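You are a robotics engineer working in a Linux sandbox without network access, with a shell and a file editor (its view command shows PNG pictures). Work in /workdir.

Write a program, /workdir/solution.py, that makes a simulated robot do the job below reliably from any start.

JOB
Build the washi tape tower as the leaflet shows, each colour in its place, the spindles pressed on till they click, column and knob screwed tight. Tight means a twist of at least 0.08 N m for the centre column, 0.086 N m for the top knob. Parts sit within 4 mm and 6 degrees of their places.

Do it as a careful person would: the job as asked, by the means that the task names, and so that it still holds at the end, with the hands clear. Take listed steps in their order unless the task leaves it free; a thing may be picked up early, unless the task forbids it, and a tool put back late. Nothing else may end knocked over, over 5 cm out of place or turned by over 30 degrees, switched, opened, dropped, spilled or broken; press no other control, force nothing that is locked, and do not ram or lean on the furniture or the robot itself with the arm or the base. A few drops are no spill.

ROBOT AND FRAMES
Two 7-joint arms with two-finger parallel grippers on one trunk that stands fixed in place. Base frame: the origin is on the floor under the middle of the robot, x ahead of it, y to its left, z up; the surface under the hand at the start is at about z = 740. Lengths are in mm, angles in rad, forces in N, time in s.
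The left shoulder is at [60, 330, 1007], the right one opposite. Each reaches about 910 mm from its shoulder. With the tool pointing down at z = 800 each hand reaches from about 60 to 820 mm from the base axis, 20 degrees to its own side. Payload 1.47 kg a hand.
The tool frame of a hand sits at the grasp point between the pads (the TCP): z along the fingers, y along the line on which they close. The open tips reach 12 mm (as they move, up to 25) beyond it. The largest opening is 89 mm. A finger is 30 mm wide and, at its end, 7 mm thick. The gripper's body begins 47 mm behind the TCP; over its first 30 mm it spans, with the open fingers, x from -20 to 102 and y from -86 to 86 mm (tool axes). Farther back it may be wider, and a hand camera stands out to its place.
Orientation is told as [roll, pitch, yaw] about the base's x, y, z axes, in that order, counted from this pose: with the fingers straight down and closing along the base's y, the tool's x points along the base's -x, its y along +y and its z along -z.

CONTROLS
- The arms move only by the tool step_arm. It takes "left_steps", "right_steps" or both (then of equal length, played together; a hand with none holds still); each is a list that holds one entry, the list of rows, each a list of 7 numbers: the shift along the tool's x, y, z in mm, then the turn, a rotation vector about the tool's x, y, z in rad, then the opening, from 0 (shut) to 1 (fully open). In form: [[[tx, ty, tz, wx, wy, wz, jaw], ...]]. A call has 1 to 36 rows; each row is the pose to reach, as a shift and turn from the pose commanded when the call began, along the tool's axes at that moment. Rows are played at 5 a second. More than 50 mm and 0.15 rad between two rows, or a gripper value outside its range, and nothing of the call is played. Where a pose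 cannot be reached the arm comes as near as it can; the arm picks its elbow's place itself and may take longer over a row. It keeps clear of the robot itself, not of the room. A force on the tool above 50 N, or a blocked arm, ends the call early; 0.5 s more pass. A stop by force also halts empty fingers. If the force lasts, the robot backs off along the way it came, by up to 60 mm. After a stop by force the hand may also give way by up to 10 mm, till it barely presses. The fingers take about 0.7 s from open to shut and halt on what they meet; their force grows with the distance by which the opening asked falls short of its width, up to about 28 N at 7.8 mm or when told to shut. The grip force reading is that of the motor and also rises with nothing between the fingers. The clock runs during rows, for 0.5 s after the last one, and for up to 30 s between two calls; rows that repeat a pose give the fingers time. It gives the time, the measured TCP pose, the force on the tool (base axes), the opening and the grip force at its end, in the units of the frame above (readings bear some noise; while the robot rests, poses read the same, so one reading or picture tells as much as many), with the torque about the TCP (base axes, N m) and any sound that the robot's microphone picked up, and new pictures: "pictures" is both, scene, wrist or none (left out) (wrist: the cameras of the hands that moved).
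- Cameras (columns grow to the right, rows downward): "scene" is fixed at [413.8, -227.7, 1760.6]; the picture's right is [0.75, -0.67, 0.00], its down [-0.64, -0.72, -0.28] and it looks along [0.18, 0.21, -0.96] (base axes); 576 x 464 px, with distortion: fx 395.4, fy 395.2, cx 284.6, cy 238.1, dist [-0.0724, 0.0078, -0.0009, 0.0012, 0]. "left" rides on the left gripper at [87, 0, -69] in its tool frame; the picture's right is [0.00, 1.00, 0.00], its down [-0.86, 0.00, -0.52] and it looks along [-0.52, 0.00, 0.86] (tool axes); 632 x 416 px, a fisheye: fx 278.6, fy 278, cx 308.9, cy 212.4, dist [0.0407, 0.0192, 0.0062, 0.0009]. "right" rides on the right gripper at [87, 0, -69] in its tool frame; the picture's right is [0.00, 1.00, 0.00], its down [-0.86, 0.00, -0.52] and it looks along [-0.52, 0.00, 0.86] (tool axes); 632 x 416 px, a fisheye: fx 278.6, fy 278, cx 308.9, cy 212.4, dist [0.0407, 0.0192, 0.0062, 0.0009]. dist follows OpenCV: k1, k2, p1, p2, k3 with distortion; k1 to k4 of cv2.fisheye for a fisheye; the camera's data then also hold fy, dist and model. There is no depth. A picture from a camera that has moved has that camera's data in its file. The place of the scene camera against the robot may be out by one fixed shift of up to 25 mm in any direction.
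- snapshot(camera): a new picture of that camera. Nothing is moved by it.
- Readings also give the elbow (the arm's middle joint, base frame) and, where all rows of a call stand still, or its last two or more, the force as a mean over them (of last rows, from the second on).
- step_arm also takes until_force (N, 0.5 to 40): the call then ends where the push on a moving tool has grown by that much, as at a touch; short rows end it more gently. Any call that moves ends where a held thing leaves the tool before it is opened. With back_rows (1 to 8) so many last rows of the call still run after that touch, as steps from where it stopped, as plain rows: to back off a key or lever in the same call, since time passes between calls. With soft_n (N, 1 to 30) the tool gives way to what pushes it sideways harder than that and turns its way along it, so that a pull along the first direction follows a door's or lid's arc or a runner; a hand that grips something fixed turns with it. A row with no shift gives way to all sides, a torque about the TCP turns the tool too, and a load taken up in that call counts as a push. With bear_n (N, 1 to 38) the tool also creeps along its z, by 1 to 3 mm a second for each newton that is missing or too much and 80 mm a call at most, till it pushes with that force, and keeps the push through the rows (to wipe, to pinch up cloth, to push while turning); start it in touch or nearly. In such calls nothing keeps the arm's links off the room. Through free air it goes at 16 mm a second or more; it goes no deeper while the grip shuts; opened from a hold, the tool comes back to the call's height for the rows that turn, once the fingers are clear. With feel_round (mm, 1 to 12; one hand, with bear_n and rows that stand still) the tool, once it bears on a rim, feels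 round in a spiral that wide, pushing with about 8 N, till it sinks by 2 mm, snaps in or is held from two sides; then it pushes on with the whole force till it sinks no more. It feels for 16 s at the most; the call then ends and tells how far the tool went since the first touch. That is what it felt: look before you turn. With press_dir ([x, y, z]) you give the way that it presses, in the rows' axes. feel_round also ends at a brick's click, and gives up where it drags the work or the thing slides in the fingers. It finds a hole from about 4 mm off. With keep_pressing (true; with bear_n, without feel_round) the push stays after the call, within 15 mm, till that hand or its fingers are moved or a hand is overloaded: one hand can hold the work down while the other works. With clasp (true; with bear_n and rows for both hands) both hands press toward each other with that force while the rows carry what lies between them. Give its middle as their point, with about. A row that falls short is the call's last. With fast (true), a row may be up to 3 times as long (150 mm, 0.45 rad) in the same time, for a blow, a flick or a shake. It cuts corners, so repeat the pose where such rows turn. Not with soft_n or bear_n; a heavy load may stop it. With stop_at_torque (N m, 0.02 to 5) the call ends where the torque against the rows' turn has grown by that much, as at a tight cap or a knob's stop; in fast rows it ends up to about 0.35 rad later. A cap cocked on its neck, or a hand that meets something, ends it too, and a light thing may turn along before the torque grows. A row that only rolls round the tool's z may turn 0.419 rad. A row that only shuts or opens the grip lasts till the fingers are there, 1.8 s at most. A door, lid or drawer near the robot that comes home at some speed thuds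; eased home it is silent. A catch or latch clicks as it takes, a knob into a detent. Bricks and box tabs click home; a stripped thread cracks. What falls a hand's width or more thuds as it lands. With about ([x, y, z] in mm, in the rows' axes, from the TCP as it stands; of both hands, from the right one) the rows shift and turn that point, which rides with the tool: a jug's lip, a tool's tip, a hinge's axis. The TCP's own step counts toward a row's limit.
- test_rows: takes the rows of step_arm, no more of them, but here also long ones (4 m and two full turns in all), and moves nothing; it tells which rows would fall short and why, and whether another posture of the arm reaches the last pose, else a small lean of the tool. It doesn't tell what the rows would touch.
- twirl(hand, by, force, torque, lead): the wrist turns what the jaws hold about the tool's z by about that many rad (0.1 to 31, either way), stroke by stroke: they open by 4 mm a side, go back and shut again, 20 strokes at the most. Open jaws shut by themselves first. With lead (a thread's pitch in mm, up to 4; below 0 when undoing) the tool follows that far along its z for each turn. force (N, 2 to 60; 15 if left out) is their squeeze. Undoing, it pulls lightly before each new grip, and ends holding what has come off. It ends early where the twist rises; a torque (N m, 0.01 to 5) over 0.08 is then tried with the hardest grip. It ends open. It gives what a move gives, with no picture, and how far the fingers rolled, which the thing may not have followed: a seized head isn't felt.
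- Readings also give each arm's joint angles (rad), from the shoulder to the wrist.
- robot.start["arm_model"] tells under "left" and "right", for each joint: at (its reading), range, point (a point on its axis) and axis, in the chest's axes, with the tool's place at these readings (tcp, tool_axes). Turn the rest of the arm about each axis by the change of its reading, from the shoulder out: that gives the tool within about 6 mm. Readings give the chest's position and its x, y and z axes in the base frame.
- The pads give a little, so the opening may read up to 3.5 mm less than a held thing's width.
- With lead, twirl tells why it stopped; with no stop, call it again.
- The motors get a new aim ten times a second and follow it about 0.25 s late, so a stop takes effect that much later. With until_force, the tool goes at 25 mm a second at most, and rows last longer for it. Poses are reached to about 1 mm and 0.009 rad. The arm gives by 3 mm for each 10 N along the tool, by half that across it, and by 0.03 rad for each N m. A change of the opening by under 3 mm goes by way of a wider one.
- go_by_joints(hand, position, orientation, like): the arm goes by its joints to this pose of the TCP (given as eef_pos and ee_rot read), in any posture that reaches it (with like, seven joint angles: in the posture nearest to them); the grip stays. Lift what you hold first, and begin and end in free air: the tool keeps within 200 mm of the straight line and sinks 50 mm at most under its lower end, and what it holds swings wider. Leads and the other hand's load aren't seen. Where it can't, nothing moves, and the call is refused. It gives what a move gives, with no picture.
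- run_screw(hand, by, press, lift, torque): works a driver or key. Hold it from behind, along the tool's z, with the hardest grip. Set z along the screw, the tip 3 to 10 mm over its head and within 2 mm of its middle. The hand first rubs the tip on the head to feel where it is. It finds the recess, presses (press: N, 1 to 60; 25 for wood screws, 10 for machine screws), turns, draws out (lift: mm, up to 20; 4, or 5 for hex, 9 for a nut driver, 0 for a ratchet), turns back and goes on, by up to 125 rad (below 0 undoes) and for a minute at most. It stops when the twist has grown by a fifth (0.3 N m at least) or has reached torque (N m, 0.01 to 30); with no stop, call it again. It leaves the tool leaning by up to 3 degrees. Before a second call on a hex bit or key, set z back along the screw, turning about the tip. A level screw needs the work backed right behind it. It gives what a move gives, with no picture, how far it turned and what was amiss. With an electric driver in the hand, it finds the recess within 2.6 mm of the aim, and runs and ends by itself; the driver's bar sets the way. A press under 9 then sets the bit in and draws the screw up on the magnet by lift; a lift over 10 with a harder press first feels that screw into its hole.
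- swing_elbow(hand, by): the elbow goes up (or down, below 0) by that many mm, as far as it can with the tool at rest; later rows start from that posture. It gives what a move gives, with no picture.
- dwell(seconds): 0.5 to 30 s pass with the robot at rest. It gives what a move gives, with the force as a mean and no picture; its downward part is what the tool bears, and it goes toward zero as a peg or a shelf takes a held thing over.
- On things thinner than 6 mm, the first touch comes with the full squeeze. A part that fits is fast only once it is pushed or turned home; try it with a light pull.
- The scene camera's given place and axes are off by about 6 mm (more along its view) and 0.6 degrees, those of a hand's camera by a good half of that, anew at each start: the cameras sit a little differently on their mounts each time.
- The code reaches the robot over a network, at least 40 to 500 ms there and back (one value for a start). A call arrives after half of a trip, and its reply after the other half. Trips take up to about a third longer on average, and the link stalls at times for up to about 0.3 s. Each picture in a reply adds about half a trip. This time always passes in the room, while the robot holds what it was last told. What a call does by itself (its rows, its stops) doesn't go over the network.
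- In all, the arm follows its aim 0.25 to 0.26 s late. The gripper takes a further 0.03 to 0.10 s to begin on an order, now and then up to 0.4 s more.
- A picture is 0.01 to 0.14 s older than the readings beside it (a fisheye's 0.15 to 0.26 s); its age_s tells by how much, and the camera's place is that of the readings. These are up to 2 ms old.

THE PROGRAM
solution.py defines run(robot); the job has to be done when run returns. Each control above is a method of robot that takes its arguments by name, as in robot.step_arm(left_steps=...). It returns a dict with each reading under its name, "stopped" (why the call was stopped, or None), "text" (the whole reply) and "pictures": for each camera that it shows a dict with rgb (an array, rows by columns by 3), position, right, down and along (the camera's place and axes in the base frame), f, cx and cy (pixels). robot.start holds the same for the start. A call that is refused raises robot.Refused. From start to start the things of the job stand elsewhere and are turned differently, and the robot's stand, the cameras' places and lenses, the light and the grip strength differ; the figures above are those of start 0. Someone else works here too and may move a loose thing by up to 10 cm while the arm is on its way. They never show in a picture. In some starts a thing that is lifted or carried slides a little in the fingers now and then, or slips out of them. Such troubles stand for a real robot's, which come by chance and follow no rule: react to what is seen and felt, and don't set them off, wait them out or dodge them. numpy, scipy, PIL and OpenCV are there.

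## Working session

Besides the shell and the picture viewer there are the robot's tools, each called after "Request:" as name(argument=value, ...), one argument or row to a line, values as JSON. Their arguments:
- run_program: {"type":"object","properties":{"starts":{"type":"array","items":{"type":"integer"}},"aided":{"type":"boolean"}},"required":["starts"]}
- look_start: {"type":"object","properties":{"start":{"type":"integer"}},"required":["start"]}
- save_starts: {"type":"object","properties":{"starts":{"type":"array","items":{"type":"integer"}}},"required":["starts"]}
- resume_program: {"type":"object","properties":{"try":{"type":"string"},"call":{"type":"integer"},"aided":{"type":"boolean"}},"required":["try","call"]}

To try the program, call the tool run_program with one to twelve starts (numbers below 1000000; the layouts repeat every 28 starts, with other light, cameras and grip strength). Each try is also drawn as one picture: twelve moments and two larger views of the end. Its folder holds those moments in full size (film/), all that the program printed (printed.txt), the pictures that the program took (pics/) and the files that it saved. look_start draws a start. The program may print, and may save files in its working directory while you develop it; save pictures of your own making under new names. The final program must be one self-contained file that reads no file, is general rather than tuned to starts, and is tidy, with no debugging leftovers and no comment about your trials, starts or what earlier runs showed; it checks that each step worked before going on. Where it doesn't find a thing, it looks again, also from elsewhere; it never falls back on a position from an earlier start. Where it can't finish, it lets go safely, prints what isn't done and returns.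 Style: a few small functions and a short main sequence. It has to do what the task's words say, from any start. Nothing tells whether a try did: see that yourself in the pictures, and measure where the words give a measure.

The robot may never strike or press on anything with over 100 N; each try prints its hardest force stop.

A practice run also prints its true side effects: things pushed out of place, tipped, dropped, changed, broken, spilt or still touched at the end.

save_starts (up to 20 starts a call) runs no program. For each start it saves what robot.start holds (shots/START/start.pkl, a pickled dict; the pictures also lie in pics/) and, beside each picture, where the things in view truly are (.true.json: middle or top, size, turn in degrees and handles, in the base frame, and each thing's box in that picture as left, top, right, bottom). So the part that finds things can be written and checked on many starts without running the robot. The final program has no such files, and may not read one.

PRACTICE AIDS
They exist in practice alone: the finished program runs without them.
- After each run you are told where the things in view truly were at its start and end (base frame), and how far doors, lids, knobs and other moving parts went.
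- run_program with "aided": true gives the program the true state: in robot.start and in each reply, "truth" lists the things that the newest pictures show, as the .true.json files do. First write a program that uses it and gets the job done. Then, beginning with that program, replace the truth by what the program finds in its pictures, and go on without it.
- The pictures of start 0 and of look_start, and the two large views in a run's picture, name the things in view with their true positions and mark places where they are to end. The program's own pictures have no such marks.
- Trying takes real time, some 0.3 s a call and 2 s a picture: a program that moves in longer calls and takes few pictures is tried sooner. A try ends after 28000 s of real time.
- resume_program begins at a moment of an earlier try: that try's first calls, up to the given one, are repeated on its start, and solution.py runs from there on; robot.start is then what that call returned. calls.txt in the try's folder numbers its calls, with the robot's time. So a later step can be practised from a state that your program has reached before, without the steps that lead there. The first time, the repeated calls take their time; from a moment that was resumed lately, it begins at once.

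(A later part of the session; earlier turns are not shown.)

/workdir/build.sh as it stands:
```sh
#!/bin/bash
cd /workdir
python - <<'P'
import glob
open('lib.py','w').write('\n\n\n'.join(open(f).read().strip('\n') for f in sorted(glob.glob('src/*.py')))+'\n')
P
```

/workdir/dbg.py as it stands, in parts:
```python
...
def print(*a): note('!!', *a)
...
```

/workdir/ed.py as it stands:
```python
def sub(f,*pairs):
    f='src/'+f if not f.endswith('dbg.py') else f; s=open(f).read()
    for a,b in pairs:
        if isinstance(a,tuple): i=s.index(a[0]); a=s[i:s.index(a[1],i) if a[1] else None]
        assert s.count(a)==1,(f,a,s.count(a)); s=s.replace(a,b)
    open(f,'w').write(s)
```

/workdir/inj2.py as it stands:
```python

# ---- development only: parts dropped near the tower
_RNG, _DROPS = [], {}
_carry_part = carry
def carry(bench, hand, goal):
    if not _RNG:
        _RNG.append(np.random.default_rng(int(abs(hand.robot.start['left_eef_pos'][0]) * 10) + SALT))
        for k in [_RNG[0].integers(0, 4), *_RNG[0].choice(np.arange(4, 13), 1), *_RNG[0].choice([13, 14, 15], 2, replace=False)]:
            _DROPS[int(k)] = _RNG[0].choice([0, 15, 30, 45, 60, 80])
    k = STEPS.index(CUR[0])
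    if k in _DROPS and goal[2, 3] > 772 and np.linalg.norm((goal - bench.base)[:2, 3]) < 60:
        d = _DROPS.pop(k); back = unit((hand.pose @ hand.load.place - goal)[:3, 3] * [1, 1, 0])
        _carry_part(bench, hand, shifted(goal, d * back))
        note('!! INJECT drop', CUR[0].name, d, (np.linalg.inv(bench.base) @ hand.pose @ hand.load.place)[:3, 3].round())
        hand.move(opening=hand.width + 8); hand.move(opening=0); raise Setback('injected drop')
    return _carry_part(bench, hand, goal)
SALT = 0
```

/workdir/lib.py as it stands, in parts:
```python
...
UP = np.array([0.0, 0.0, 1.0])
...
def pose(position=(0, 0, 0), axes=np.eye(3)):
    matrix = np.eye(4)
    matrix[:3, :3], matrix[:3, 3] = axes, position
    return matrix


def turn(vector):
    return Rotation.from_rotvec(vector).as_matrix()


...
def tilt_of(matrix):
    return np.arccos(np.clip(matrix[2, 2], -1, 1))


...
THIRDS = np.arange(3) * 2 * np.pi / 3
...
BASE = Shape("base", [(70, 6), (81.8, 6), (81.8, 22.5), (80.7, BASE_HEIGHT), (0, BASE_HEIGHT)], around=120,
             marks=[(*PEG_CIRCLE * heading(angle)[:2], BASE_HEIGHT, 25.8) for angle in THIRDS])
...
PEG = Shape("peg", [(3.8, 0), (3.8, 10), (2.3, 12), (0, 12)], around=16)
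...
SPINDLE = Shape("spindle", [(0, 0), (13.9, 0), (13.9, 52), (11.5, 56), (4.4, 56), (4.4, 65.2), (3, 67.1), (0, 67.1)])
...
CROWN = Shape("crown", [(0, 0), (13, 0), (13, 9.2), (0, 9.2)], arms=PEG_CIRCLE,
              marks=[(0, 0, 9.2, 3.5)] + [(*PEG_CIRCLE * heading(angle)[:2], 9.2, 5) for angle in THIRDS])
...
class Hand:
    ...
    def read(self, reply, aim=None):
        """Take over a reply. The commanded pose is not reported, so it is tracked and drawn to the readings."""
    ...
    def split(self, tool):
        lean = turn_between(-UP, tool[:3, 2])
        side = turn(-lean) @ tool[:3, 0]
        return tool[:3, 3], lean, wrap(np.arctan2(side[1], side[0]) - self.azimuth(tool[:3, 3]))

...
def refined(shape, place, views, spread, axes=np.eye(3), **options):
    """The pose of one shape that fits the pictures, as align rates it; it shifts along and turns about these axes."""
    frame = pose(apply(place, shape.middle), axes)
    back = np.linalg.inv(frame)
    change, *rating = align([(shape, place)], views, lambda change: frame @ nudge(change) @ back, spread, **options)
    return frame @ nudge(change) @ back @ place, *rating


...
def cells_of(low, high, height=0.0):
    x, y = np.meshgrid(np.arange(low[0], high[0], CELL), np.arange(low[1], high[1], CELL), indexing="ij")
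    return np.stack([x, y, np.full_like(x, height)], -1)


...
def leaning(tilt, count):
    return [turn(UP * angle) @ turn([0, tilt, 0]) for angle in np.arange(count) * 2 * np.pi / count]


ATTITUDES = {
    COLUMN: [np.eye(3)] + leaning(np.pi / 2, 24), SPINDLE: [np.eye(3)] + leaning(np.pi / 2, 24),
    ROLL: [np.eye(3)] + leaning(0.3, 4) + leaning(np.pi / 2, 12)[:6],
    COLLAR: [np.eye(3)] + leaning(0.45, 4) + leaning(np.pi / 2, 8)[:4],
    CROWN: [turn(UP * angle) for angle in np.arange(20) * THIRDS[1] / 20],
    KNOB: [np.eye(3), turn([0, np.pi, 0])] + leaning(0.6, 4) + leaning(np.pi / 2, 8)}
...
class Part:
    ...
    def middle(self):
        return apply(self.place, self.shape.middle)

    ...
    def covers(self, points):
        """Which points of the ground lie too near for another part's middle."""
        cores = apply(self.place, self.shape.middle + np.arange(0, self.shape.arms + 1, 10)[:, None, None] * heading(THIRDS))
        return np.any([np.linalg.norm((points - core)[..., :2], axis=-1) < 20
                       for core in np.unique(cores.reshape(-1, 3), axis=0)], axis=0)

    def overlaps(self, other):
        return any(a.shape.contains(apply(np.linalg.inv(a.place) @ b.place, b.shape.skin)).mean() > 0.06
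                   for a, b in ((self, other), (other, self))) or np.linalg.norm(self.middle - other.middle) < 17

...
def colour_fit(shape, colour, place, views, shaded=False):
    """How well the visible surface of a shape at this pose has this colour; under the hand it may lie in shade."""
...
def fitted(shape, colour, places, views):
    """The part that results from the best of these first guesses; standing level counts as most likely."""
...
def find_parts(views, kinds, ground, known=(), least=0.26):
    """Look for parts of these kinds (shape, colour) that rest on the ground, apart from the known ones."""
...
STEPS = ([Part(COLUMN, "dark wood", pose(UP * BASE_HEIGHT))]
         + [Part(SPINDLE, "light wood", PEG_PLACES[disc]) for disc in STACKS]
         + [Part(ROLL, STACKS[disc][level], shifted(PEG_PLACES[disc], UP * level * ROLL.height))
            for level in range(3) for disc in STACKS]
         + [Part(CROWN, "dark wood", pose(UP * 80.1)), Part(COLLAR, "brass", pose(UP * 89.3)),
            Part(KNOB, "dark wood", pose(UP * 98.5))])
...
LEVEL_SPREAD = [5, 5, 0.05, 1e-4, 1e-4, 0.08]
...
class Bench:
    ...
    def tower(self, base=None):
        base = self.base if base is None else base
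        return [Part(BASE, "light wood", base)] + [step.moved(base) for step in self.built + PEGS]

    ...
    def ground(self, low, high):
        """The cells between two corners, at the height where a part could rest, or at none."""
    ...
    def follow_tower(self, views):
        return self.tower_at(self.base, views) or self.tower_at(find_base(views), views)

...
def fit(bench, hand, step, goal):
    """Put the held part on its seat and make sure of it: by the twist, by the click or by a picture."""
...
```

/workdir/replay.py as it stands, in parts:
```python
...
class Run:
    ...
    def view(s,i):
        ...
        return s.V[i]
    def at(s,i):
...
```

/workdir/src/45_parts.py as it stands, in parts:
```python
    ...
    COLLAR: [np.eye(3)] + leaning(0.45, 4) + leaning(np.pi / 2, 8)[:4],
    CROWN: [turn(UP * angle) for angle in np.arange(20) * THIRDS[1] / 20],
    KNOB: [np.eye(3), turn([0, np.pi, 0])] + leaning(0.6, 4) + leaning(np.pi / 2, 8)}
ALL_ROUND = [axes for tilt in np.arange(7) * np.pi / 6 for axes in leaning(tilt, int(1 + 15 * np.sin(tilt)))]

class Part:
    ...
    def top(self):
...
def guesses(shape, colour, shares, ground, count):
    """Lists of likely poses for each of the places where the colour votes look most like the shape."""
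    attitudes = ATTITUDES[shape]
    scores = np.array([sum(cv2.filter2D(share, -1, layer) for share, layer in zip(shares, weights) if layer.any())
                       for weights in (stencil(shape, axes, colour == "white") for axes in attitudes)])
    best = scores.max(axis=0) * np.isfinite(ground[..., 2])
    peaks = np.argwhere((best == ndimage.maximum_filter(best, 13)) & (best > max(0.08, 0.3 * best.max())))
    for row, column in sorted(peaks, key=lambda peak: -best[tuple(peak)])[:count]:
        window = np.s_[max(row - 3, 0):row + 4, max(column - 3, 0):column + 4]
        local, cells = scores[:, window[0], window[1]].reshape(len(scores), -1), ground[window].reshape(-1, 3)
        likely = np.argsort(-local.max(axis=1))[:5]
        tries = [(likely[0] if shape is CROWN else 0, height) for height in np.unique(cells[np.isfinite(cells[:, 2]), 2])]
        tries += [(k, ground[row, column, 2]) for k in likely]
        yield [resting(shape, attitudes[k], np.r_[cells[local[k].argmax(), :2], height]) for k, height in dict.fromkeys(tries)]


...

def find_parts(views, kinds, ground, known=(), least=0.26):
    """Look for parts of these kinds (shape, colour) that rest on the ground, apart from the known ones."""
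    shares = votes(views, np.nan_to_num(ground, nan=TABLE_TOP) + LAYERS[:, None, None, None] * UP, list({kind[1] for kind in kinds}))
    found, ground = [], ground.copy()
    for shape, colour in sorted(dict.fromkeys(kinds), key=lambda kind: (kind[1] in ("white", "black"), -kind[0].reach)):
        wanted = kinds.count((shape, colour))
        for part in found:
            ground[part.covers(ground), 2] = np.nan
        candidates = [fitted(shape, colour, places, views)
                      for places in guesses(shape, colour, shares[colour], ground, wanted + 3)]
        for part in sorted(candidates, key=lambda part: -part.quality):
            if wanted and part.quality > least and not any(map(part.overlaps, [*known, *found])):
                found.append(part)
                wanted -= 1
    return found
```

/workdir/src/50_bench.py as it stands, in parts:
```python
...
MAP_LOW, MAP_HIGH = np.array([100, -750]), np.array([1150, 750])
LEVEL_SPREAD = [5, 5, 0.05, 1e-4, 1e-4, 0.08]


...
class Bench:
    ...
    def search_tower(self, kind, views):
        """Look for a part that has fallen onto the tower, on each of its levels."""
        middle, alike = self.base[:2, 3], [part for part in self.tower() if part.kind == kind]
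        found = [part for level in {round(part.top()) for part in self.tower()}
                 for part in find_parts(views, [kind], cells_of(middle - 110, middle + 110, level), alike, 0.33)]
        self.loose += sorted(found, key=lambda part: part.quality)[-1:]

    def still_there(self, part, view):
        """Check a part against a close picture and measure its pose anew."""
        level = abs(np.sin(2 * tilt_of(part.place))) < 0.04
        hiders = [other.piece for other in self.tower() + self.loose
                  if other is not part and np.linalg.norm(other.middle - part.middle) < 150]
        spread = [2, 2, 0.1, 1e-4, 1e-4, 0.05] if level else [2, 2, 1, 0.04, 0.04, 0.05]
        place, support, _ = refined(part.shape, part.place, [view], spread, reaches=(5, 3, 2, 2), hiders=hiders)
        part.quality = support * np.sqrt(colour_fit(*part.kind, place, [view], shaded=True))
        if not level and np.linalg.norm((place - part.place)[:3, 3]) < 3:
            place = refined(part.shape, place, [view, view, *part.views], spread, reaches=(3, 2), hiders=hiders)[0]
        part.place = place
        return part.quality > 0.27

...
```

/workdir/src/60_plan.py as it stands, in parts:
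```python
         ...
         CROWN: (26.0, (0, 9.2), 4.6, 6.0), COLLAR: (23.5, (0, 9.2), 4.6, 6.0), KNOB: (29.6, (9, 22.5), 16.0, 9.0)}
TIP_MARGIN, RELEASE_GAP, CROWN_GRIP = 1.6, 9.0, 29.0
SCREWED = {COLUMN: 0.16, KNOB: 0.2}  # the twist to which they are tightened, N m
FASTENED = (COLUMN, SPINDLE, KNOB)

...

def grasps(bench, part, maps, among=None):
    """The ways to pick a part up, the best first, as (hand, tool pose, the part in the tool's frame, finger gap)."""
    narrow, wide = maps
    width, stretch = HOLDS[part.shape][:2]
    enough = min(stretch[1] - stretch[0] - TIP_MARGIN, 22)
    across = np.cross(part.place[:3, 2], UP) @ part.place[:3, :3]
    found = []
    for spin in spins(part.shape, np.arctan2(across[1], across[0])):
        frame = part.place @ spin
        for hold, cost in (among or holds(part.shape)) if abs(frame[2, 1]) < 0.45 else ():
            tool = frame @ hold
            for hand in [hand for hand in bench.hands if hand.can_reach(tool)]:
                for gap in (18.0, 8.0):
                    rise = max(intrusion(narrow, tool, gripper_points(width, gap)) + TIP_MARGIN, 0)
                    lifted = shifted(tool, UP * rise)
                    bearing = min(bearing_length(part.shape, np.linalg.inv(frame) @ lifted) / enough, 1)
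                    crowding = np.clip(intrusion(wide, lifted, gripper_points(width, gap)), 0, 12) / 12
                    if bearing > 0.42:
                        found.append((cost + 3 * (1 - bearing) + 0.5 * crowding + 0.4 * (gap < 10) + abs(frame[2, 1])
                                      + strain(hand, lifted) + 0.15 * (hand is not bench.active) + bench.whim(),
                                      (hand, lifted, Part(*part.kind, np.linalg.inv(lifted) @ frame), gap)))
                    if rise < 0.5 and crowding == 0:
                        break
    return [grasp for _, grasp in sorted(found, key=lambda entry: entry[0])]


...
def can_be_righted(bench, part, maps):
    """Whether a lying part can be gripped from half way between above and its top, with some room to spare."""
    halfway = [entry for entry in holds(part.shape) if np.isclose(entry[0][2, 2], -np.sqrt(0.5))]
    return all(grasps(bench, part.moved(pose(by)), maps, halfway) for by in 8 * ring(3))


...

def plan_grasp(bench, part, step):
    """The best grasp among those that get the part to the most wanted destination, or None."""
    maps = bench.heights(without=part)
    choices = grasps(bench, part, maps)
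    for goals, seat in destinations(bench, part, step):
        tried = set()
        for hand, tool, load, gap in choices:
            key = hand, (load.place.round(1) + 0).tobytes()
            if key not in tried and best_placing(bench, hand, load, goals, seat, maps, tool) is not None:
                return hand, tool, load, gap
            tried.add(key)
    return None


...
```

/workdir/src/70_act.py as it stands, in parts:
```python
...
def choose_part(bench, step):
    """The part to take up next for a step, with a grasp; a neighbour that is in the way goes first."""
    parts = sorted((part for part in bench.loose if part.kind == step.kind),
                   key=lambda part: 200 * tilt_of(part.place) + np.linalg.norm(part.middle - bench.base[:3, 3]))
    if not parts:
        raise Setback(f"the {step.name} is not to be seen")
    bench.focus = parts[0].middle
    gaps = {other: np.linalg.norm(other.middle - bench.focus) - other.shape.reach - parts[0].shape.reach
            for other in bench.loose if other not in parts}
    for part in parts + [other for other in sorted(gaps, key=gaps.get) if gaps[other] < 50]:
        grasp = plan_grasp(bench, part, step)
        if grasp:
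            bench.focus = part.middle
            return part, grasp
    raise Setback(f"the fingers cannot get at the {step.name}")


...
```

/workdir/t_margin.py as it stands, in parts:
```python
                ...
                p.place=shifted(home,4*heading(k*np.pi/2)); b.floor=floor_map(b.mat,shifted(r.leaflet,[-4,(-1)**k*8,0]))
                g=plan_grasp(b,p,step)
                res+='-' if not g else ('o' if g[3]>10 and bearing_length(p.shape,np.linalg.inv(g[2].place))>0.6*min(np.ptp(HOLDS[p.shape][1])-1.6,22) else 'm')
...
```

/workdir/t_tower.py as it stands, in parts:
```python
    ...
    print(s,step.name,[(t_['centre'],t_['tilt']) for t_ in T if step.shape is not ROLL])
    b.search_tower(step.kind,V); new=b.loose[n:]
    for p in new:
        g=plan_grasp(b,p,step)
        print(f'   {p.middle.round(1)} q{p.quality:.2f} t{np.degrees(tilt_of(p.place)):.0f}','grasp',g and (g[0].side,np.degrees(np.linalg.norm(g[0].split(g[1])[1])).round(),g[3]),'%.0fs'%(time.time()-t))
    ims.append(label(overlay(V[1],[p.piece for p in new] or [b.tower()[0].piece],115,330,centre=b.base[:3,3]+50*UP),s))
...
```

```bash
cd /workdir && python - <<'E'
from ed import sub
sub('60_plan.py',
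 ('''def grasps(bench, part, maps, among=None):
    """The ways to pick a part up, the best first, as (hand, tool pose, the part in the tool's frame, finger gap)."""
''','''def grasps(bench, part, maps, least=FIRM_HOLD, among=None):
    """The ways to pick a part up, the best first, as (hand, tool pose, the part in the tool's frame, finger gap).

    The pads must bear on at least this share of the length that they would have in the open."""
'''),
 ('if bearing > 0.42:','if bearing > least:'),
 ('maps, halfway) for by','maps, among=halfway) for by'),
 ('''TIP_MARGIN, RELEASE_GAP, CROWN_GRIP = 1.6, 9.0, 29.0
''','''TIP_MARGIN, RELEASE_GAP, CROWN_GRIP = 1.6, 9.0, 29.0
FIRM_HOLD, BARE_HOLD = 0.42, 0.2
'''),
 ('def plan_grasp(bench, part, step):','def plan_grasp(bench, part, step, least):'),
 ('choices = grasps(bench, part, maps)','choices = grasps(bench, part, maps, least)'))
sub('70_act.py',
 ('''    for part in parts + [other for other in sorted(gaps, key=gaps.get) if gaps[other] < 50]:
        grasp = plan_grasp(bench, part, step)
''','''    neighbours = [other for other in sorted(gaps, key=gaps.get) if gaps[other] < 50]
    for least, part in itertools.product((FIRM_HOLD, BARE_HOLD), parts + neighbours):
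        grasp = plan_grasp(bench, part, step, least)
'''))
E
./build.sh; sed -i 's/g=plan_grasp(b,p,step)/g=plan_grasp(b,p,step,FIRM_HOLD) or plan_grasp(b,p,step,BARE_HOLD)/' t_margin.py t_tower.py
export OMP_NUM_THREADS=1 OPENBLAS_NUM_THREADS=1; (timeout 560 python t_margin.py 4 10 11 12 13 > m1.txt 2>&1 &  timeout 560 python t_margin.py 6 24 25 26 27 > m2.txt 2>&1; wait); cat m1.txt m2.txt | cut -c1-250; sed -n 118,130p runs/020_start23/trace.txt | cut -c1-150
```

```text
020_start4 16 far783 foot813 maxx808 ['knob[808. 126.]t122 -mmm']
020_start10 16 far833 foot870 maxx824 []
024_start11 16 far783 foot824 maxx772 []
022_start12 16 far783 foot821 maxx779 []
024_start13 16 far783 foot816 maxx871 []
020_start6 16 far783 foot817 maxx851 ['knob[811.  56.]t127 -mom']
023_start24 16 far833 foot863 maxx847 []
024_start25 16 far783 foot828 maxx769 []
024_start26 16 far783 foot815 maxx830 []
024_start27 16 far783 foot817 maxx877 ['orange roll[877. 261.]t0 momo']
      #91 t310 l 16  [503.4, 89.3, 895.6] w 45.9 F [0.3, -0.4, 0.2] j [-0.1  0.3  1.   2.2 -1.3  1.2  1.9] left joints allow a turn about the tool's z
 pick #91 v22 spindle l [521. 100. 762.] q0.55 d1.5 err[-0.4 -0.1 -1.4] tilt94/90 lean47
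      #92 t315 l 4 uf [504.9, 89.8, 785.7] w 45.9 F [0.8, -0.3, 0.3] j [ 0.1  0.6  0.8  2.2 -1.6  1.3  2.2] left joints allow a turn about the tool's 
      #93 t317 l 1  [504.8, 89.8, 785.7] w 27.8 F [0.1, 0.3, 0.5] j [ 0.1  0.6  0.8  2.2 -1.6  1.3  2.2] left joints allow a turn about the tool's z o
      #94 t318 l 4  [501.1, 91.2, 920.9] w 27.8 F [0.3, 0.2, -0.1] j [-0.1  0.2  1.   2.2 -1.2  1.2  1.9] left joints allow a turn about the tool's z 
      #95 t320 l 7  [502.8, 92.1, 921.5] w 27.8 F [-0.3, 0.0, -0.7] j [-0.3 -0.1  0.8  2.4  0.1  0.4  0.7] left joints allow a turn about the tool's z
      #96 t322 l go_by_joints  [502.2, 91.3, 921.2] w 27.8 F [1.1, 0.1, -0.3] j [ 0.4 -0.   0.   2.4 -0.   0.4  0.8]
      #97 t326 l 14  [543.6, 129.2, 922.2] w 27.8 F [0.5, 0.2, -0.1] j [0.2 0.8 0.  1.1 0.4 1.9 0.6] left joints allow a turn about the tool's z of: [
  load #97 v23 spindle w27.8 su0.49/0.54 d[ 0.2 -0.   0. ] r0.0 err[-0.8  0.5  0.5] tilt0/4
      #98 t329 l 4 uf [543.8, 129.7, 878.2] w 0.1 F [0.0, -0.1, -0.8] j [ 0.2  0.8 -0.   1.1  0.4  1.8  0.5] left joints allow a turn about the tool's
!! Trying again: the spindle met something on its way down.
      #99 t330 l 1  [543.7, 129.7, 878.3] w 0.1 F [0.6, -0.4, 0.2] j [ 0.2  0.8 -0.   1.1  0.4  1.8  0.5] left joints allow a turn about the tool's z 
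      #100 t331 l 1  [543.7, 129.7, 878.3] w 9.8 F [1.2, 0.5, -0.2] j [ 0.2  0.8 -0.   1.1  0.4  1.8  0.5] left joints allow a turn about the tool's z
```

```bash
cd /workdir && cat > t_scan.py <<'E'
from replay import *
import sys
for s in sys.argv[1:]:
    r=Run('024_start'+s); i=len(r.L)-3; b=r.at(i); b.active.load=None; V=[r.view(j) for j in (i,i+1,i+2)]
    b.follow_tower(V); step=STEPS[len(b.built)]; t=time.time()
    T=[t_ for t_ in V[0].truth if step.shape.name in t_['name'] and np.linalg.norm(np.array(t_['centre'][:2])-b.base[:2,3])<45]
    print(s,step.name,[(t_['centre'],t_['tilt']) for t_ in T])
    m=b.base[:2,3]; g=cells_of(m-70,m+70,773)[::4,::4].reshape(-1,3); g=g[np.linalg.norm(g[:,:2]-m,axis=1)<72]
    g=g[~np.any([p.covers(g) for p in b.tower() if p.shape is not PEG and p.shape is not BASE],axis=0)]
    R=[refined(SPINDLE,pose(c),V,LEVEL_SPREAD,reaches=(5,3,2)) for c in g]
    R.sort(key=lambda x:-x[1]); print(len(g),'%.0fs'%(time.time()-t),[(x[0][:2,3].round(),round(x[1],2)) for x in R[:5]])
    p=fitted(*step.kind,[x[0] for x in R[:6]],V); print('   fitted',p.middle.round(1),'q%.2f t%.0f'%(p.quality,np.degrees(tilt_of(p.place))),[o.name for o in b.tower() if o.overlaps(p)])
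    gr=plan_grasp(b,p,step,FIRM_HOLD); print('   ',gr and (gr[0].side,np.degrees(np.linalg.norm(gr[0].split(gr[1])[1])).round(),gr[3]))
    p=fitted(*step.kind,[pose([*T[0]['centre'][:2],773])],V); print('   at truth',p.middle.round(1),'q%.2f t%.0f'%(p.quality,np.degrees(tilt_of(p.place))),colour_fit(*p.kind,p.place,V))
E
python t_scan.py 25 26 0 11
```

```text
25 spindle [([600.0, -26.0, 806.0], 0)]
235 4s [(array([599., -26.]), np.float64(0.56)), (array([609., -44.]), np.float64(0.26)), (array([611., -52.]), np.float64(0.23)), (array([595., -28.]), np.float64(0.22)), (array([673., -92.]), np.float64(0.22))]
   fitted [599.4 -26.1 806.5] q0.49 t0 []
    ('right', np.float64(0.0), 18.0)
   at truth [599.2 -26.1 806.5] q0.50 t0 0.726477127364988
26 spindle [([610.0, 35.0, 806.0], 40)]
198 3s [(array([609.,  12.]), np.float64(0.3)), (array([602.,  15.]), np.float64(0.25)), (array([595.,  29.]), np.float64(0.24)), (array([602.,  29.]), np.float64(0.24)), (array([619.,  29.]), np.float64(0.23))]
   fitted [603.   29.1 808.1] q0.24 t1 []
    None
   at truth [609.7  34.2 806.6] q0.20 t1 0.7753911987782633
0 spindle [([609.0, -61.0, 806.0], 0)]
198 3s [(array([609., -61.]), np.float64(0.59)), (array([610., -38.]), np.float64(0.26)), (array([611., -30.]), np.float64(0.26)), (array([603., -60.]), np.float64(0.25)), (array([609., -45.]), np.float64(0.23))]
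   fitted [609.3 -61.2 806.5] q0.51 t0 []
    None
   at truth [609.2 -61.2 806.5] q0.52 t0 0.740386335136756
11 spindle [([657.0, -74.0, 806.0], 0)]
198 3s [(array([657., -74.]), np.float64(0.63)), (array([658., -78.]), np.float64(0.25)), (array([650., -77.]), np.float64(0.25)), (array([649., -73.]), np.float64(0.24)), (array([609., -95.]), np.float64(0.24))]
   fitted [656.6 -73.9 806.5] q0.51 t0 []
    ('right', np.float64(0.0), 18.0)
   at truth [656.6 -73.8 806.5] q0.51 t0 0.6389869032433793
```

```bash
cd /workdir && cat > t_crown.py <<'E'
from replay import *
import sys,lib
lib.ATTITUDES[CROWN]=[np.eye(3)]+[a@turn(UP*s) for t in (0.3,0.6,0.95) for a in leaning(t,12) for s in np.arange(6)*THIRDS[1]/6]
for s in sys.argv[1:]:
    r=Run('024_start'+s); i=len(r.L)-3; b=r.at(i); b.active.load=None; V=[r.view(j) for j in (i,i+1,i+2)]
    b.follow_tower(V); step=STEPS[len(b.built)]; m=b.base[:2,3]
    print(s,[(t_['centre'],t_['tilt']) for t_ in V[0].truth if 'crown' in t_['name']])
    for level in (749,773):
        t=time.time()
        for p in find_parts(V,[step.kind],cells_of(m-150,m+150,level),(),0.1):
            g=plan_grasp(b,p,step,FIRM_HOLD)
            print('  ',level,p.middle.round(1),'q%.2f t%.0f'%(p.quality,np.degrees(tilt_of(p.place))),'%.0fs'%(time.time()-t),g and (g[0].side,np.degrees(np.linalg.norm(g[0].split(g[1])[1])).round(),g[3]))
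E
python t_crown.py 2 13
```

```text
2 [([650.0, -178.0, 770.0], 26)]Traceback (most recent call last):
  File "/workdir/t_crown.py", line 10, in <module>
    for p in find_parts(V,[step.kind],cells_of(m-150,m+150,level),(),0.1):
             ~~~~~~~~~~^^^^^^^^^^^^^^^^^^^^^^^^^^^^^^^^^^^^^^^^^^^^^^^^^^
  File "/workdir/lib.py", line 703, in find_parts
    candidates = [fitted(shape, colour, places, views)
                  ~~~~~~^^^^^^^^^^^^^^^^^^^^^^^^^^^^^^
  File "/workdir/lib.py", line 686, in fitted
    level = best([shifted(place, by) for place in standing for by in [0 * UP, *5 * ring(4)]], False, (6, 4, 2, 2))[0]
            ~~~~~~~~~~~~~~~~~~~~~~~~~~~~~~~~~~~~~~~~~~~~~~~~~~~~~~~~~~~~~~~~~~~~~~~~~~~~~~~~~~~~~~~~~~~~~~~~~~~~~~^^^
IndexError: list index out of range
```

```bash
cd /workdir && python - <<'E'
from ed import sub
sub('45_parts.py',
 ('''        likely = np.argsort(-local.max(axis=1))[:5]
        tries = [(likely[0] if shape is CROWN else 0, height) for height in np.unique(cells[np.isfinite(cells[:, 2]), 2])]
        tries += [(k, ground[row, column, 2]) for k in likely]
''','''        likely = np.argsort(-local.max(axis=1))
        upright = next(k for k in likely if attitudes[k][2, 2] > 0.999)
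        tries = [(upright, height) for height in np.unique(cells[np.isfinite(cells[:, 2]), 2])]
        tries += [(k, ground[row, column, 2]) for k in likely[:5]]
'''))
E
./build.sh; python t_crown.py 2 13
```

```text
2 [([650.0, -178.0, 770.0], 26)]
   749 [ 660.6 -171.8  771.4] q0.66 t25 6s ('right', np.float64(25.0), 18.0)
   773 [ 660.5 -168.8  797. ] q0.16 t14 5s ('right', np.float64(14.0), 18.0)
13 [([616.0, -157.0, 792.0], 60)]
   749 [ 634.7 -164.6  791. ] q0.20 t56 6s None
   773 [ 645.8 -152.8  826.1] q0.15 t55 5s ('right', np.float64(26.0), 18.0)
```

```bash
cd /workdir && python - <<'E'
from ed import sub
sub('45_parts.py',
 ('''    CROWN: [turn(UP * angle) for angle in np.arange(20) * THIRDS[1] / 20],
''','''    CROWN: [turn(UP * angle) for angle in np.arange(20) * THIRDS[1] / 20]
    + [axes @ turn(UP * angle) for axes in leaning(0.35, 12) for angle in np.arange(6) * THIRDS[1] / 6],
'''),
 ('''def find_parts(''','''def scanned(shape, colour, points, views):
    """The best fit of a part that stands on any of these points; this finds it on a ground of its own colour."""
    fits = [refined(shape, pose(point), views, LEVEL_SPREAD, reaches=(5, 3, 2)) for point in points]
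    return fitted(shape, colour, [fit[0] for fit in sorted(fits, key=lambda fit: -fit[1])[:5]], views)


def find_parts('''),
 ('''ALL_ROUND = ''','''LEVEL_SPREAD = [5, 5, 0.05, 1e-4, 1e-4, 0.08]
ALL_ROUND = '''))
sub('50_bench.py',
 ('''LEVEL_SPREAD = [5, 5, 0.05, 1e-4, 1e-4, 0.08]
''',''),
 (('''        middle, alike = self.base''','''    def still_there'''),
 '''        middle, alike = self.base[:2, 3], [part for part in self.tower() if part.kind == kind]
        found = [part for level in {round(part.top()) for part in self.tower()}
                 for part in find_parts(views, [kind], cells_of(middle - 110, middle + 110, level), alike)]
        cells = self.ground(middle - 72, middle + 72)[::4, ::4]
        found.append(scanned(*kind, cells[np.isfinite(cells[..., 2])], views))
        found = [part for part in found if part.quality > 0.33 and not any(map(part.overlaps, alike))]
        self.loose += sorted(found, key=lambda part: part.quality)[-1:]

'''))
E
./build.sh; python - <<'E'
s=open('/workdir/t_tower.py').read()
s=s.replace("b.search_tower(step.kind,V); new=b.loose[n:]","b.loose+=find_parts(V,[step.kind],b.ground(b.base[:2,3]-170,b.base[:2,3]+170),b.tower()+b.loose,0.39); near=len(b.loose)>n; near or b.search_tower(step.kind,V); new=b.loose[n:]")
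s=s.replace("print(f'   {p.middle","print(near,f'   {p.middle")
open('/workdir/t_tower.py','w').write(s)
E
export OMP_NUM_THREADS=1 OPENBLAS_NUM_THREADS=1; (timeout 560 python t_find3.py 022 > m1.txt 2>&1 &  python t_tower.py 25 26 0 11 27 2 8 13 > m2.txt 2>&1; timeout 400 python t_find3.py 020 5 4 6 2 10 21 7 >> m2.txt 2>&1; wait); cat m2.txt m1.txt | cut -c1-200
```

```text
25 spindle [([600.0, -26.0, 806.0], 0)]
False    [599.3 -26.  806.5] q0.50 t0 grasp ('right', np.float64(0.0), 18.0) 9s
26 spindle [([610.0, 35.0, 806.0], 40), ([582.0, 11.0, 806.0], 0), ([657.0, -32.0, 806.0], 0)]
0 spindle [([582.0, -39.0, 806.0], 0), ([609.0, -61.0, 806.0], 0), ([657.0, -82.0, 806.0], 0)]
False    [609.2 -61.2 806.5] q0.51 t0 grasp ('right', np.float64(11.0), 18.0) 13s
11 spindle [([657.0, -132.0, 806.0], 0), ([657.0, -74.0, 806.0], 0), ([582.0, -89.0, 806.0], 0)]
False    [656.6 -73.8 806.5] q0.51 t0 grasp ('right', np.float64(0.0), 18.0) 12s
27 collar [([627.0, 26.0, 842.0], 0)]
False    [626.5  26.4 842.3] q0.59 t2 grasp ('left', np.float64(2.0), 18.0) 13s
2 crown [([650.0, -178.0, 770.0], 26)]
True    [ 660.6 -171.8  771.4] q0.66 t25 grasp ('right', np.float64(25.0), 18.0) 3s
8 black roll []
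False    [ 667.4 -137.1  779.2] q0.37 t2 grasp None 9s
13 crown [([616.0, -157.0, 792.0], 60)]
020_start10 16 34s minq 0.49 []
020_start2 16 35s minq 0.44 ['knob q0.62 d0.3 t13/23']
020_start21 16 34s minq 0.47 []
020_start4 16 33s minq 0.50 []
020_start5 16 29s minq 0.41 []
020_start6 16 27s minq 0.44 []
020_start7 16 29s minq 0.39 []
022_start12 16 33s minq 0.40 []
022_start13 16 34s minq 0.46 []
022_start14 16 36s minq 0.47 []
022_start15 16 30s minq 0.34 ['purple roll q0.34 d0.0 t22/22']
022_start16 16 31s minq 0.49 []
022_start17 16 34s minq 0.33 ['green roll q0.34 d0.0 t0/0', 'black roll q0.33 d0.0 t0/0']
022_start18 16 34s minq 0.42 []
022_start19 16 35s minq 0.45 []
022_start20 16 31s minq 0.46 []
022_start22 16 28s minq 0.47 []
022_start23 16 28s minq 0.41 ['knob q0.53 d1.4 t69/77']
Traceback (most recent call last):
  File "/workdir/t_find3.py", line 9, in <module>
    o=min([q for q in old if q.kind==p.kind] or old,key=lambda q:np.linalg.norm(q.middle-p.middle))
ValueError: min() iterable argument is empty
```

```bash
cd /workdir
./build.sh && cat lib.py dbg.py inj2.py > solution.py && python -c "import solution"
```

```text
(no output)
```

Request:
run_program(
  starts=[25,0,11,27,2,4],
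  aided=true,
)

```text
start 25: the program ran to its end; ended at 1431 s after 471 calls; force stops 0; side effects: none; picture: runs/025_start25/film.png
truly, at the start (base frame, mm): tower base middle [632.0, -39.0, 767.0], turned -90.0 degrees; new washi roll middle [420.0, 181.0, 747.0], turned 164.0 degrees; new washi roll middle [740.0, 278.0, 752.0], turned 31.0 degrees; new washi roll middle [415.0, -29.0, 747.0], turned -66.0 degrees; new washi roll middle [557.0, 201.0, 756.0], turned -102.0 degrees; new washi roll middle [620.0, 272.0, 753.0], turned 174.0 degrees; new washi roll middle [769.0, -144.0, 756.0], turned -154.0 degrees; new washi roll middle [754.0, 3.0, 756.0], turned -164.0 degrees; new washi roll middle [424.0, 75.0, 747.0], turned -171.0 degrees; new washi roll middle [689.0, 152.0, 756.0], turned 132.0 degrees; three-armed crown middle [685.0, -244.0, 753.0], turned -90.0 degrees; brass collar middle [518.0, -285.0, 753.0], turned 124.0 degrees; centre column middle [620.0, 75.0, 790.0], turned 113.0 degrees; tape spindle middle [438.0, -129.0, 774.0], turned 6.0 degrees; tape spindle middle [603.0, -281.0, 782.0], turned -15.0 degrees; tape spindle middle [516.0, 58.0, 782.0], turned -31.0 degrees
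truly, at the end (base frame, mm): tower base middle [632.0, -39.0, 767.0], turned -90.0 degrees; new washi roll middle [657.0, 4.0, 780.0], turned -121.0 degrees; new washi roll middle [657.0, 4.0, 795.0], turned 5.0 degrees; new washi roll middle [656.0, 5.0, 810.0], turned -73.0 degrees; new washi roll middle [583.0, -39.0, 780.0], turned -105.0 degrees; new washi roll middle [581.0, -38.0, 795.0], turned 142.0 degrees; new washi roll middle [583.0, -38.0, 810.0], turned -157.0 degrees; new washi roll middle [657.0, -83.0, 780.0], turned -107.0 degrees; new washi roll middle [658.0, -82.0, 795.0], turned 143.0 degrees; new washi roll middle [658.0, -81.0, 810.0], turned 111.0 degrees; three-armed crown middle [625.0, -110.0, 794.0], turned -75.0 degrees; brass collar middle [518.0, -285.0, 753.0], turned 124.0 degrees; centre column middle [632.0, -39.0, 814.0], turned 105.0 degrees; tape spindle middle [582.0, -39.0, 806.0], turned -8.0 degrees; tape spindle middle [657.0, 5.0, 806.0], turned 6.0 degrees; tape spindle middle [657.0, -82.0, 806.0], turned -110.0 degrees
13 built; 12 setbacks

start 0: the program ran to its end; ended at 1395 s after 488 calls; force stops 0; side effects: none; picture: runs/025_start0/film.png
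truly, at the start (base frame, mm): tower base middle [632.0, -39.0, 767.0], turned -90.0 degrees; new washi roll middle [476.0, -11.0, 756.0], turned 125.0 degrees; new washi roll middle [602.0, 324.0, 747.0], turned -80.0 degrees; new washi roll middle [852.0, 208.0, 747.0], turned -13.0 degrees; new washi roll middle [767.0, 18.0, 756.0], turned -138.0 degrees; new washi roll middle [374.0, 214.0, 747.0], turned 173.0 degrees; new washi roll middle [723.0, 216.0, 756.0], turned -168.0 degrees; new washi roll middle [655.0, 230.0, 756.0], turned 111.0 degrees; new washi roll middle [519.0, 319.0, 747.0], turned 178.0 degrees; new washi roll middle [626.0, 158.0, 756.0], turned 138.0 degrees; three-armed crown middle [704.0, -211.0, 753.0], turned 31.0 degrees; brass collar middle [546.0, -278.0, 753.0], turned -79.0 degrees; centre column middle [476.0, -210.0, 790.0], turned -157.0 degrees; tape spindle middle [412.0, -152.0, 774.0], turned 66.0 degrees; tape spindle middle [482.0, -258.0, 782.0], turned 83.0 degrees; tape spindle middle [494.0, 81.0, 782.0], turned -2.0 degrees
truly, at the end (base frame, mm): tower base middle [632.0, -39.0, 767.0], turned -90.0 degrees; new washi roll middle [656.0, 4.0, 780.0], turned 62.0 degrees; new washi roll middle [656.0, 5.0, 795.0], turned -64.0 degrees; new washi roll middle [657.0, 6.0, 810.0], turned -58.0 degrees; new washi roll middle [581.0, -40.0, 780.0], turned -144.0 degrees; new washi roll middle [582.0, -38.0, 795.0], turned 161.0 degrees; new washi roll middle [582.0, -39.0, 810.0], turned 178.0 degrees; new washi roll middle [658.0, -82.0, 780.0], turned 76.0 degrees; new washi roll middle [657.0, -83.0, 795.0], turned -83.0 degrees; new washi roll middle [658.0, -82.0, 810.0], turned 125.0 degrees; three-armed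 crown middle [633.0, -56.0, 823.0], turned 33.0 degrees; brass collar middle [546.0, -278.0, 753.0], turned -79.0 degrees; centre column middle [632.0, -39.0, 814.0], turned -146.0 degrees; tape spindle middle [582.0, -39.0, 806.0], turned 65.0 degrees; tape spindle middle [657.0, 5.0, 806.0], turned 136.0 degrees; tape spindle middle [657.0, -82.0, 806.0], turned -68.0 degrees
13 built; 12 setbacks

start 11: the program ran to its end; ended at 1262 s after 438 calls; force stops 0; side effects: none; picture: runs/025_start11/film.png
truly, at the start (base frame, mm): tower base middle [632.0, -89.0, 767.0], turned -90.0 degrees; new washi roll middle [662.0, 280.0, 747.0], turned -8.0 degrees; new washi roll middle [762.0, 23.0, 756.0], turned -30.0 degrees; new washi roll middle [607.0, 75.0, 756.0], turned 142.0 degrees; new washi roll middle [663.0, 149.0, 756.0], turned -73.0 degrees; new washi roll middle [416.0, 131.0, 747.0], turned 23.0 degrees; new washi roll middle [772.0, -97.0, 756.0], turned -74.0 degrees; new washi roll middle [575.0, 286.0, 747.0], turned -76.0 degrees; new washi roll middle [599.0, -225.0, 756.0], turned 71.0 degrees; new washi roll middle [370.0, -90.0, 747.0], turned 95.0 degrees; three-armed crown middle [737.0, -318.0, 753.0], turned 86.0 degrees; brass collar middle [493.0, -354.0, 753.0], turned -176.0 degrees; centre column middle [476.0, 45.0, 790.0], turned 178.0 degrees; tape spindle middle [521.0, -123.0, 782.0], turned -168.0 degrees; tape spindle middle [650.0, -365.0, 782.0], turned 84.0 degrees; tape spindle middle [402.0, -198.0, 774.0], turned 141.0 degrees
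truly, at the end (base frame, mm): tower base middle [632.0, -89.0, 767.0], turned -90.0 degrees; new washi roll middle [657.0, -47.0, 780.0], turned -109.0 degrees; new washi roll middle [657.0, -46.0, 795.0], turned -116.0 degrees; new washi roll middle [607.0, 75.0, 756.0], turned 142.0 degrees; new washi roll middle [582.0, -89.0, 780.0], turned -90.0 degrees; new washi roll middle [582.0, -88.0, 795.0], turned 21.0 degrees; new washi roll middle [628.0, -90.0, 780.0], turned -70.0 degrees; new washi roll middle [658.0, -133.0, 780.0], turned 152.0 degrees; new washi roll middle [658.0, -133.0, 795.0], turned 16.0 degrees; new washi roll middle [658.0, -132.0, 810.0], turned 28.0 degrees; three-armed crown middle [737.0, -318.0, 753.0], turned 86.0 degrees; brass collar middle [493.0, -354.0, 753.0], turned -176.0 degrees; centre column middle [632.0, -89.0, 814.0], turned 160.0 degrees; tape spindle middle [657.0, -132.0, 806.0], turned -167.0 degrees; tape spindle middle [657.0, -46.0, 806.0], turned 121.0 degrees; tape spindle middle [582.0, -89.0, 806.0], turned 102.0 degrees
11 built; 10 setbacks

start 27: the program ran to its end; ended at 1712 s after 580 calls; force stops 0; side effects: none; picture: runs/025_start27/film.png
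truly, at the start (base frame, mm): tower base middle [632.0, 11.0, 767.0], turned -90.0 degrees; new washi roll middle [368.0, 77.0, 747.0], turned -137.0 degrees; new washi roll middle [877.0, 265.0, 747.0], turned 111.0 degrees; new washi roll middle [486.0, 123.0, 756.0], turned 7.0 degrees; new washi roll middle [641.0, 238.0, 756.0], turned -116.0 degrees; new washi roll middle [570.0, 406.0, 747.0], turned -138.0 degrees; new washi roll middle [738.0, 362.0, 747.0], turned -55.0 degrees; new washi roll middle [415.0, -103.0, 747.0], turned -26.0 degrees; new washi roll middle [706.0, 146.0, 756.0], turned -159.0 degrees; new washi roll middle [444.0, 257.0, 752.0], turned 4.0 degrees; three-armed crown middle [727.0, -202.0, 753.0], turned -169.0 degrees; brass collar middle [477.0, 199.0, 753.0], turned -40.0 degrees; centre column middle [708.0, -298.0, 781.0], turned 141.0 degrees; tape spindle middle [570.0, -126.0, 782.0], turned 18.0 degrees; tape spindle middle [435.0, 32.0, 774.0], turned -18.0 degrees; tape spindle middle [759.0, 17.0, 782.0], turned 75.0 degrees
truly, at the end (base frame, mm): tower base middle [632.0, 11.0, 767.0], turned -90.0 degrees; new washi roll middle [656.0, 55.0, 780.0], turned -96.0 degrees; new washi roll middle [656.0, 54.0, 795.0], turned 58.0 degrees; new washi roll middle [657.0, 54.0, 810.0], turned 55.0 degrees; new washi roll middle [581.0, 10.0, 780.0], turned -172.0 degrees; new washi roll middle [583.0, 11.0, 795.0], turned -175.0 degrees; new washi roll middle [583.0, 12.0, 810.0], turned -97.0 degrees; new washi roll middle [656.0, -31.0, 780.0], turned 52.0 degrees; new washi roll middle [658.0, -33.0, 795.0], turned -176.0 degrees; new washi roll middle [658.0, -33.0, 810.0], turned 88.0 degrees; three-armed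 crown middle [638.0, 21.0, 833.0], turned 150.0 degrees; brass collar middle [632.0, 11.0, 842.0], turned -38.0 degrees; centre column middle [632.0, 11.0, 814.0], turned 167.0 degrees; tape spindle middle [657.0, -32.0, 806.0], turned 30.0 degrees; tape spindle middle [582.0, 11.0, 806.0], turned -16.0 degrees; tape spindle middle [657.0, 54.0, 806.0], turned -135.0 degrees
16 built; 10 setbacks

start 2: the program ran to its end; ended at 1550 s after 470 calls; force stops 0; side effects: none; picture: runs/025_start2/film.png
truly, at the start (base frame, mm): tower base middle [624.0, -86.0, 767.0], turned 2.0 degrees; new washi roll middle [765.0, -82.0, 756.0], turned 116.0 degrees; new washi roll middle [661.0, 284.0, 747.0], turned -90.0 degrees; new washi roll middle [481.0, 185.0, 756.0], turned -10.0 degrees; new washi roll middle [742.0, 240.0, 756.0], turned 76.0 degrees; new washi roll middle [555.0, 327.0, 747.0], turned 56.0 degrees; new washi roll middle [641.0, 86.0, 756.0], turned 30.0 degrees; new washi roll middle [746.0, 8.0, 756.0], turned -2.0 degrees; new washi roll middle [486.0, -109.0, 756.0], turned 12.0 degrees; new washi roll middle [365.0, 63.0, 747.0], turned 154.0 degrees; three-armed crown middle [685.0, -244.0, 753.0], turned -90.0 degrees; brass collar middle [455.0, -288.0, 750.0], turned -45.0 degrees; centre column middle [535.0, -276.0, 790.0], turned 90.0 degrees; tape spindle middle [468.0, -378.0, 774.0], turned -98.0 degrees; tape spindle middle [468.0, -227.0, 782.0], turned -89.0 degrees; tape spindle middle [410.0, -106.0, 774.0], turned -150.0 degrees
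truly, at the end (base frame, mm): tower base middle [624.0, -87.0, 767.0], turned 2.0 degrees; new washi roll middle [580.0, -63.0, 780.0], turned 87.0 degrees; new washi roll middle [579.0, -63.0, 795.0], turned -81.0 degrees; new washi roll middle [581.0, -63.0, 810.0], turned -25.0 degrees; new washi roll middle [625.0, -138.0, 780.0], turned 6.0 degrees; new washi roll middle [625.0, -137.0, 795.0], turned 6.0 degrees; new washi roll middle [623.0, -137.0, 810.0], turned 67.0 degrees; new washi roll middle [667.0, -59.0, 780.0], turned -72.0 degrees; new washi roll middle [667.0, -60.0, 795.0], turned -18.0 degrees; new washi roll middle [666.0, -60.0, 810.0], turned 129.0 degrees; three-armed crown middle [657.0, -154.0, 804.0], turned -77.0 degrees; brass collar middle [455.0, -288.0, 750.0], turned -45.0 degrees; centre column middle [624.0, -87.0, 814.0], turned 100.0 degrees; tape spindle middle [580.0, -63.0, 806.0], turned -97.0 degrees; tape spindle middle [666.0, -60.0, 806.0], turned -79.0 degrees; tape spindle middle [625.0, -137.0, 806.0], turned -111.0 degrees
13 built; 12 setbacks

start 4: the program ran to its end; ended at 1205 s after 388 calls; force stops 0; side effects: none; picture: runs/025_start4/film.png
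truly, at the start (base frame, mm): tower base middle [632.0, -39.0, 767.0], turned -90.0 degrees; new washi roll middle [554.0, -165.0, 756.0], turned -24.0 degrees; new washi roll middle [615.0, 156.0, 756.0], turned 104.0 degrees; new washi roll middle [551.0, 226.0, 756.0], turned 162.0 degrees; new washi roll middle [799.0, 239.0, 752.0], turned 162.0 degrees; new washi roll middle [721.0, 227.0, 756.0], turned 147.0 degrees; new washi roll middle [732.0, 146.0, 756.0], turned 90.0 degrees; new washi roll middle [409.0, 14.0, 747.0], turned -147.0 degrees; new washi roll middle [448.0, 241.0, 753.0], turned -137.0 degrees; new washi roll middle [515.0, 95.0, 756.0], turned -38.0 degrees; three-armed crown middle [726.0, -236.0, 753.0], turned -15.0 degrees; brass collar middle [539.0, -386.0, 744.0], turned 163.0 degrees; centre column middle [417.0, -139.0, 781.0], turned -9.0 degrees; tape spindle middle [672.0, -331.0, 782.0], turned 27.0 degrees; tape spindle middle [626.0, -244.0, 782.0], turned 174.0 degrees; tape spindle middle [596.0, 85.0, 782.0], turned -133.0 degrees
truly, at the end (base frame, mm): tower base middle [633.0, -39.0, 767.0], turned -90.0 degrees; new washi roll middle [658.0, 5.0, 780.0], turned 18.0 degrees; new washi roll middle [659.0, 3.0, 795.0], turned 146.0 degrees; new washi roll middle [551.0, 226.0, 756.0], turned 162.0 degrees; new washi roll middle [583.0, -40.0, 780.0], turned 164.0 degrees; new washi roll middle [583.0, -39.0, 795.0], turned 127.0 degrees; new washi roll middle [732.0, 146.0, 756.0], turned 90.0 degrees; new washi roll middle [659.0, -83.0, 780.0], turned 129.0 degrees; new washi roll middle [659.0, -83.0, 795.0], turned -45.0 degrees; new washi roll middle [634.0, -41.0, 780.0], turned -135.0 degrees; three-armed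 crown middle [726.0, -236.0, 753.0], turned -15.0 degrees; brass collar middle [539.0, -386.0, 744.0], turned 163.0 degrees; centre column middle [633.0, -39.0, 814.0], turned -32.0 degrees; tape spindle middle [658.0, 4.0, 806.0], turned 60.0 degrees; tape spindle middle [583.0, -39.0, 806.0], turned -166.0 degrees; tape spindle middle [658.0, -82.0, 806.0], turned 177.0 degrees
10 built; 10 setbacks
```

```bash
cd /workdir; for s in 25 0 11 27 2 4; do echo "== $s"; grep '^!!\|^ found 1 of 1\|Error' runs/025_start$s/trace.txt | awk '/INJECT/{f=1} f' | grep -v "injected drop" | cut -c1-120 | uniq -c | cut -c5- | head -16; done
```

```text
== 25
  1 !! INJECT drop spindle 80 [ 31. -14. 123.]
  1 !! INJECT drop white roll 45 [ 43. -44. 127.]
  1  found 1 of 1 v49 white roll[589.   6.]q0.53t0
  1 !! INJECT drop crown 80 [-23.  76. 123.]
  6 !! Trying again: the crown is not to be seen.
  1 !! Stopped: the crown could not be fitted. Not done: crown, collar, knob.
== 0
  1 !! INJECT drop spindle 80 [ 19.  21. 124.]
  1 !! INJECT drop red roll 60 [ 36. -38. 123.]
  1  found 1 of 1 v46 red roll[597.   3.]q0.53t0
  1 !! INJECT drop crown 45 [-17.  40. 124.]
  6 !! Trying again: the crown is not to be seen.
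  1 !! Stopped: the crown could not be fitted. Not done: crown, collar, knob.
== 11
  1 !! INJECT drop spindle 30 [-24. -12. 124.]
  1 !! INJECT drop blue roll 45 [  5.   2. 124.]
  1  found 1 of 1 v74 blue roll[628. -90.]q0.42t0
  1  found 1 of 1 v74 blue roll[628. -90.]q0.26t3
  1 !! Trying again: the fingers cannot get at the blue roll.
  1  found 1 of 1 v88 blue roll[628. -90.]q0.44t0
  1  found 1 of 1 v88 blue roll[628. -90.]q0.26t3
  1  found 1 of 1 v88 blue roll[628. -90.]q0.27t3
  1 !! Trying again: the fingers cannot get at the blue roll.
  1  found 1 of 1 v102 blue roll[628. -90.]q0.43t0
  1 !! Trying again: the fingers cannot get at the blue roll.
  1  found 1 of 1 v116 blue roll[628. -90.]q0.42t0
  1 !! Trying again: the fingers cannot get at the blue roll.
  1  found 1 of 1 v130 blue roll[628. -90.]q0.42t0
  2  found 1 of 1 v130 blue roll[628. -90.]q0.26t4
  1 !! Trying again: the fingers cannot get at the blue roll.
== 27
  1 !! INJECT drop spindle 15 [-38.  38. 123.]
  1 !! Trying again: the spindle is not to be seen.
  1 !! Trying again: the spindle has swung in the fingers.
  1 !! INJECT drop red roll 80 [ 52. -51. 122.]
  1 !! INJECT drop collar 15 [ 14. -13. 125.]
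  1  found 1 of 1 v105 collar[618.  24.]q0.59t0
  1  found 1 of 1 v105 collar[618.  24.]q0.61t2
  1 !! INJECT drop knob 30 [ 29.  -2. 125.]
  3  found 1 of 1 v126 knob[603.  13.]q0.48t1
  1  found 1 of 1 v126 knob[584.   8.]q0.28t25
  1 !! The tower is built.
== 2
  1 !! INJECT drop spindle 0 [ 51.   1. 121.]
  1 !! INJECT drop pink roll 45 [-14.  -1. 123.]
  1 !! INJECT drop crown 45 [ 41.  18. 123.]
  6 !! Trying again: the crown is not to be seen.
  1 !! Stopped: the crown could not be fitted. Not done: crown, collar, knob.
== 4
  1 !! INJECT drop column 0 [-0.  0. 84.]
  1 !! INJECT drop black roll 60 [ 11.  -3. 124.]
  1  found 1 of 1 v58 black roll[634. -41.]q0.31t0
  1 !! Trying again: the black roll is not to be seen.
  1  found 1 of 1 v72 black roll[634. -41.]q0.32t0
  2 !! Trying again: the black roll is not to be seen.
  1  found 1 of 1 v100 black roll[634. -41.]q0.31t0
  1 !! Trying again: the black roll is not to be seen.
  1  found 1 of 1 v114 black roll[634. -41.]q0.30t0
  1 !! Trying again: the black roll is not to be seen.
  1  found 1 of 1 v128 black roll[634. -41.]q0.29t0
  1 !! Trying again: the black roll is not to be seen.
  1 !! Stopped: the black roll could not be fitted. Not done: black roll, blue roll, yellow roll, crown, collar, knob.
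```

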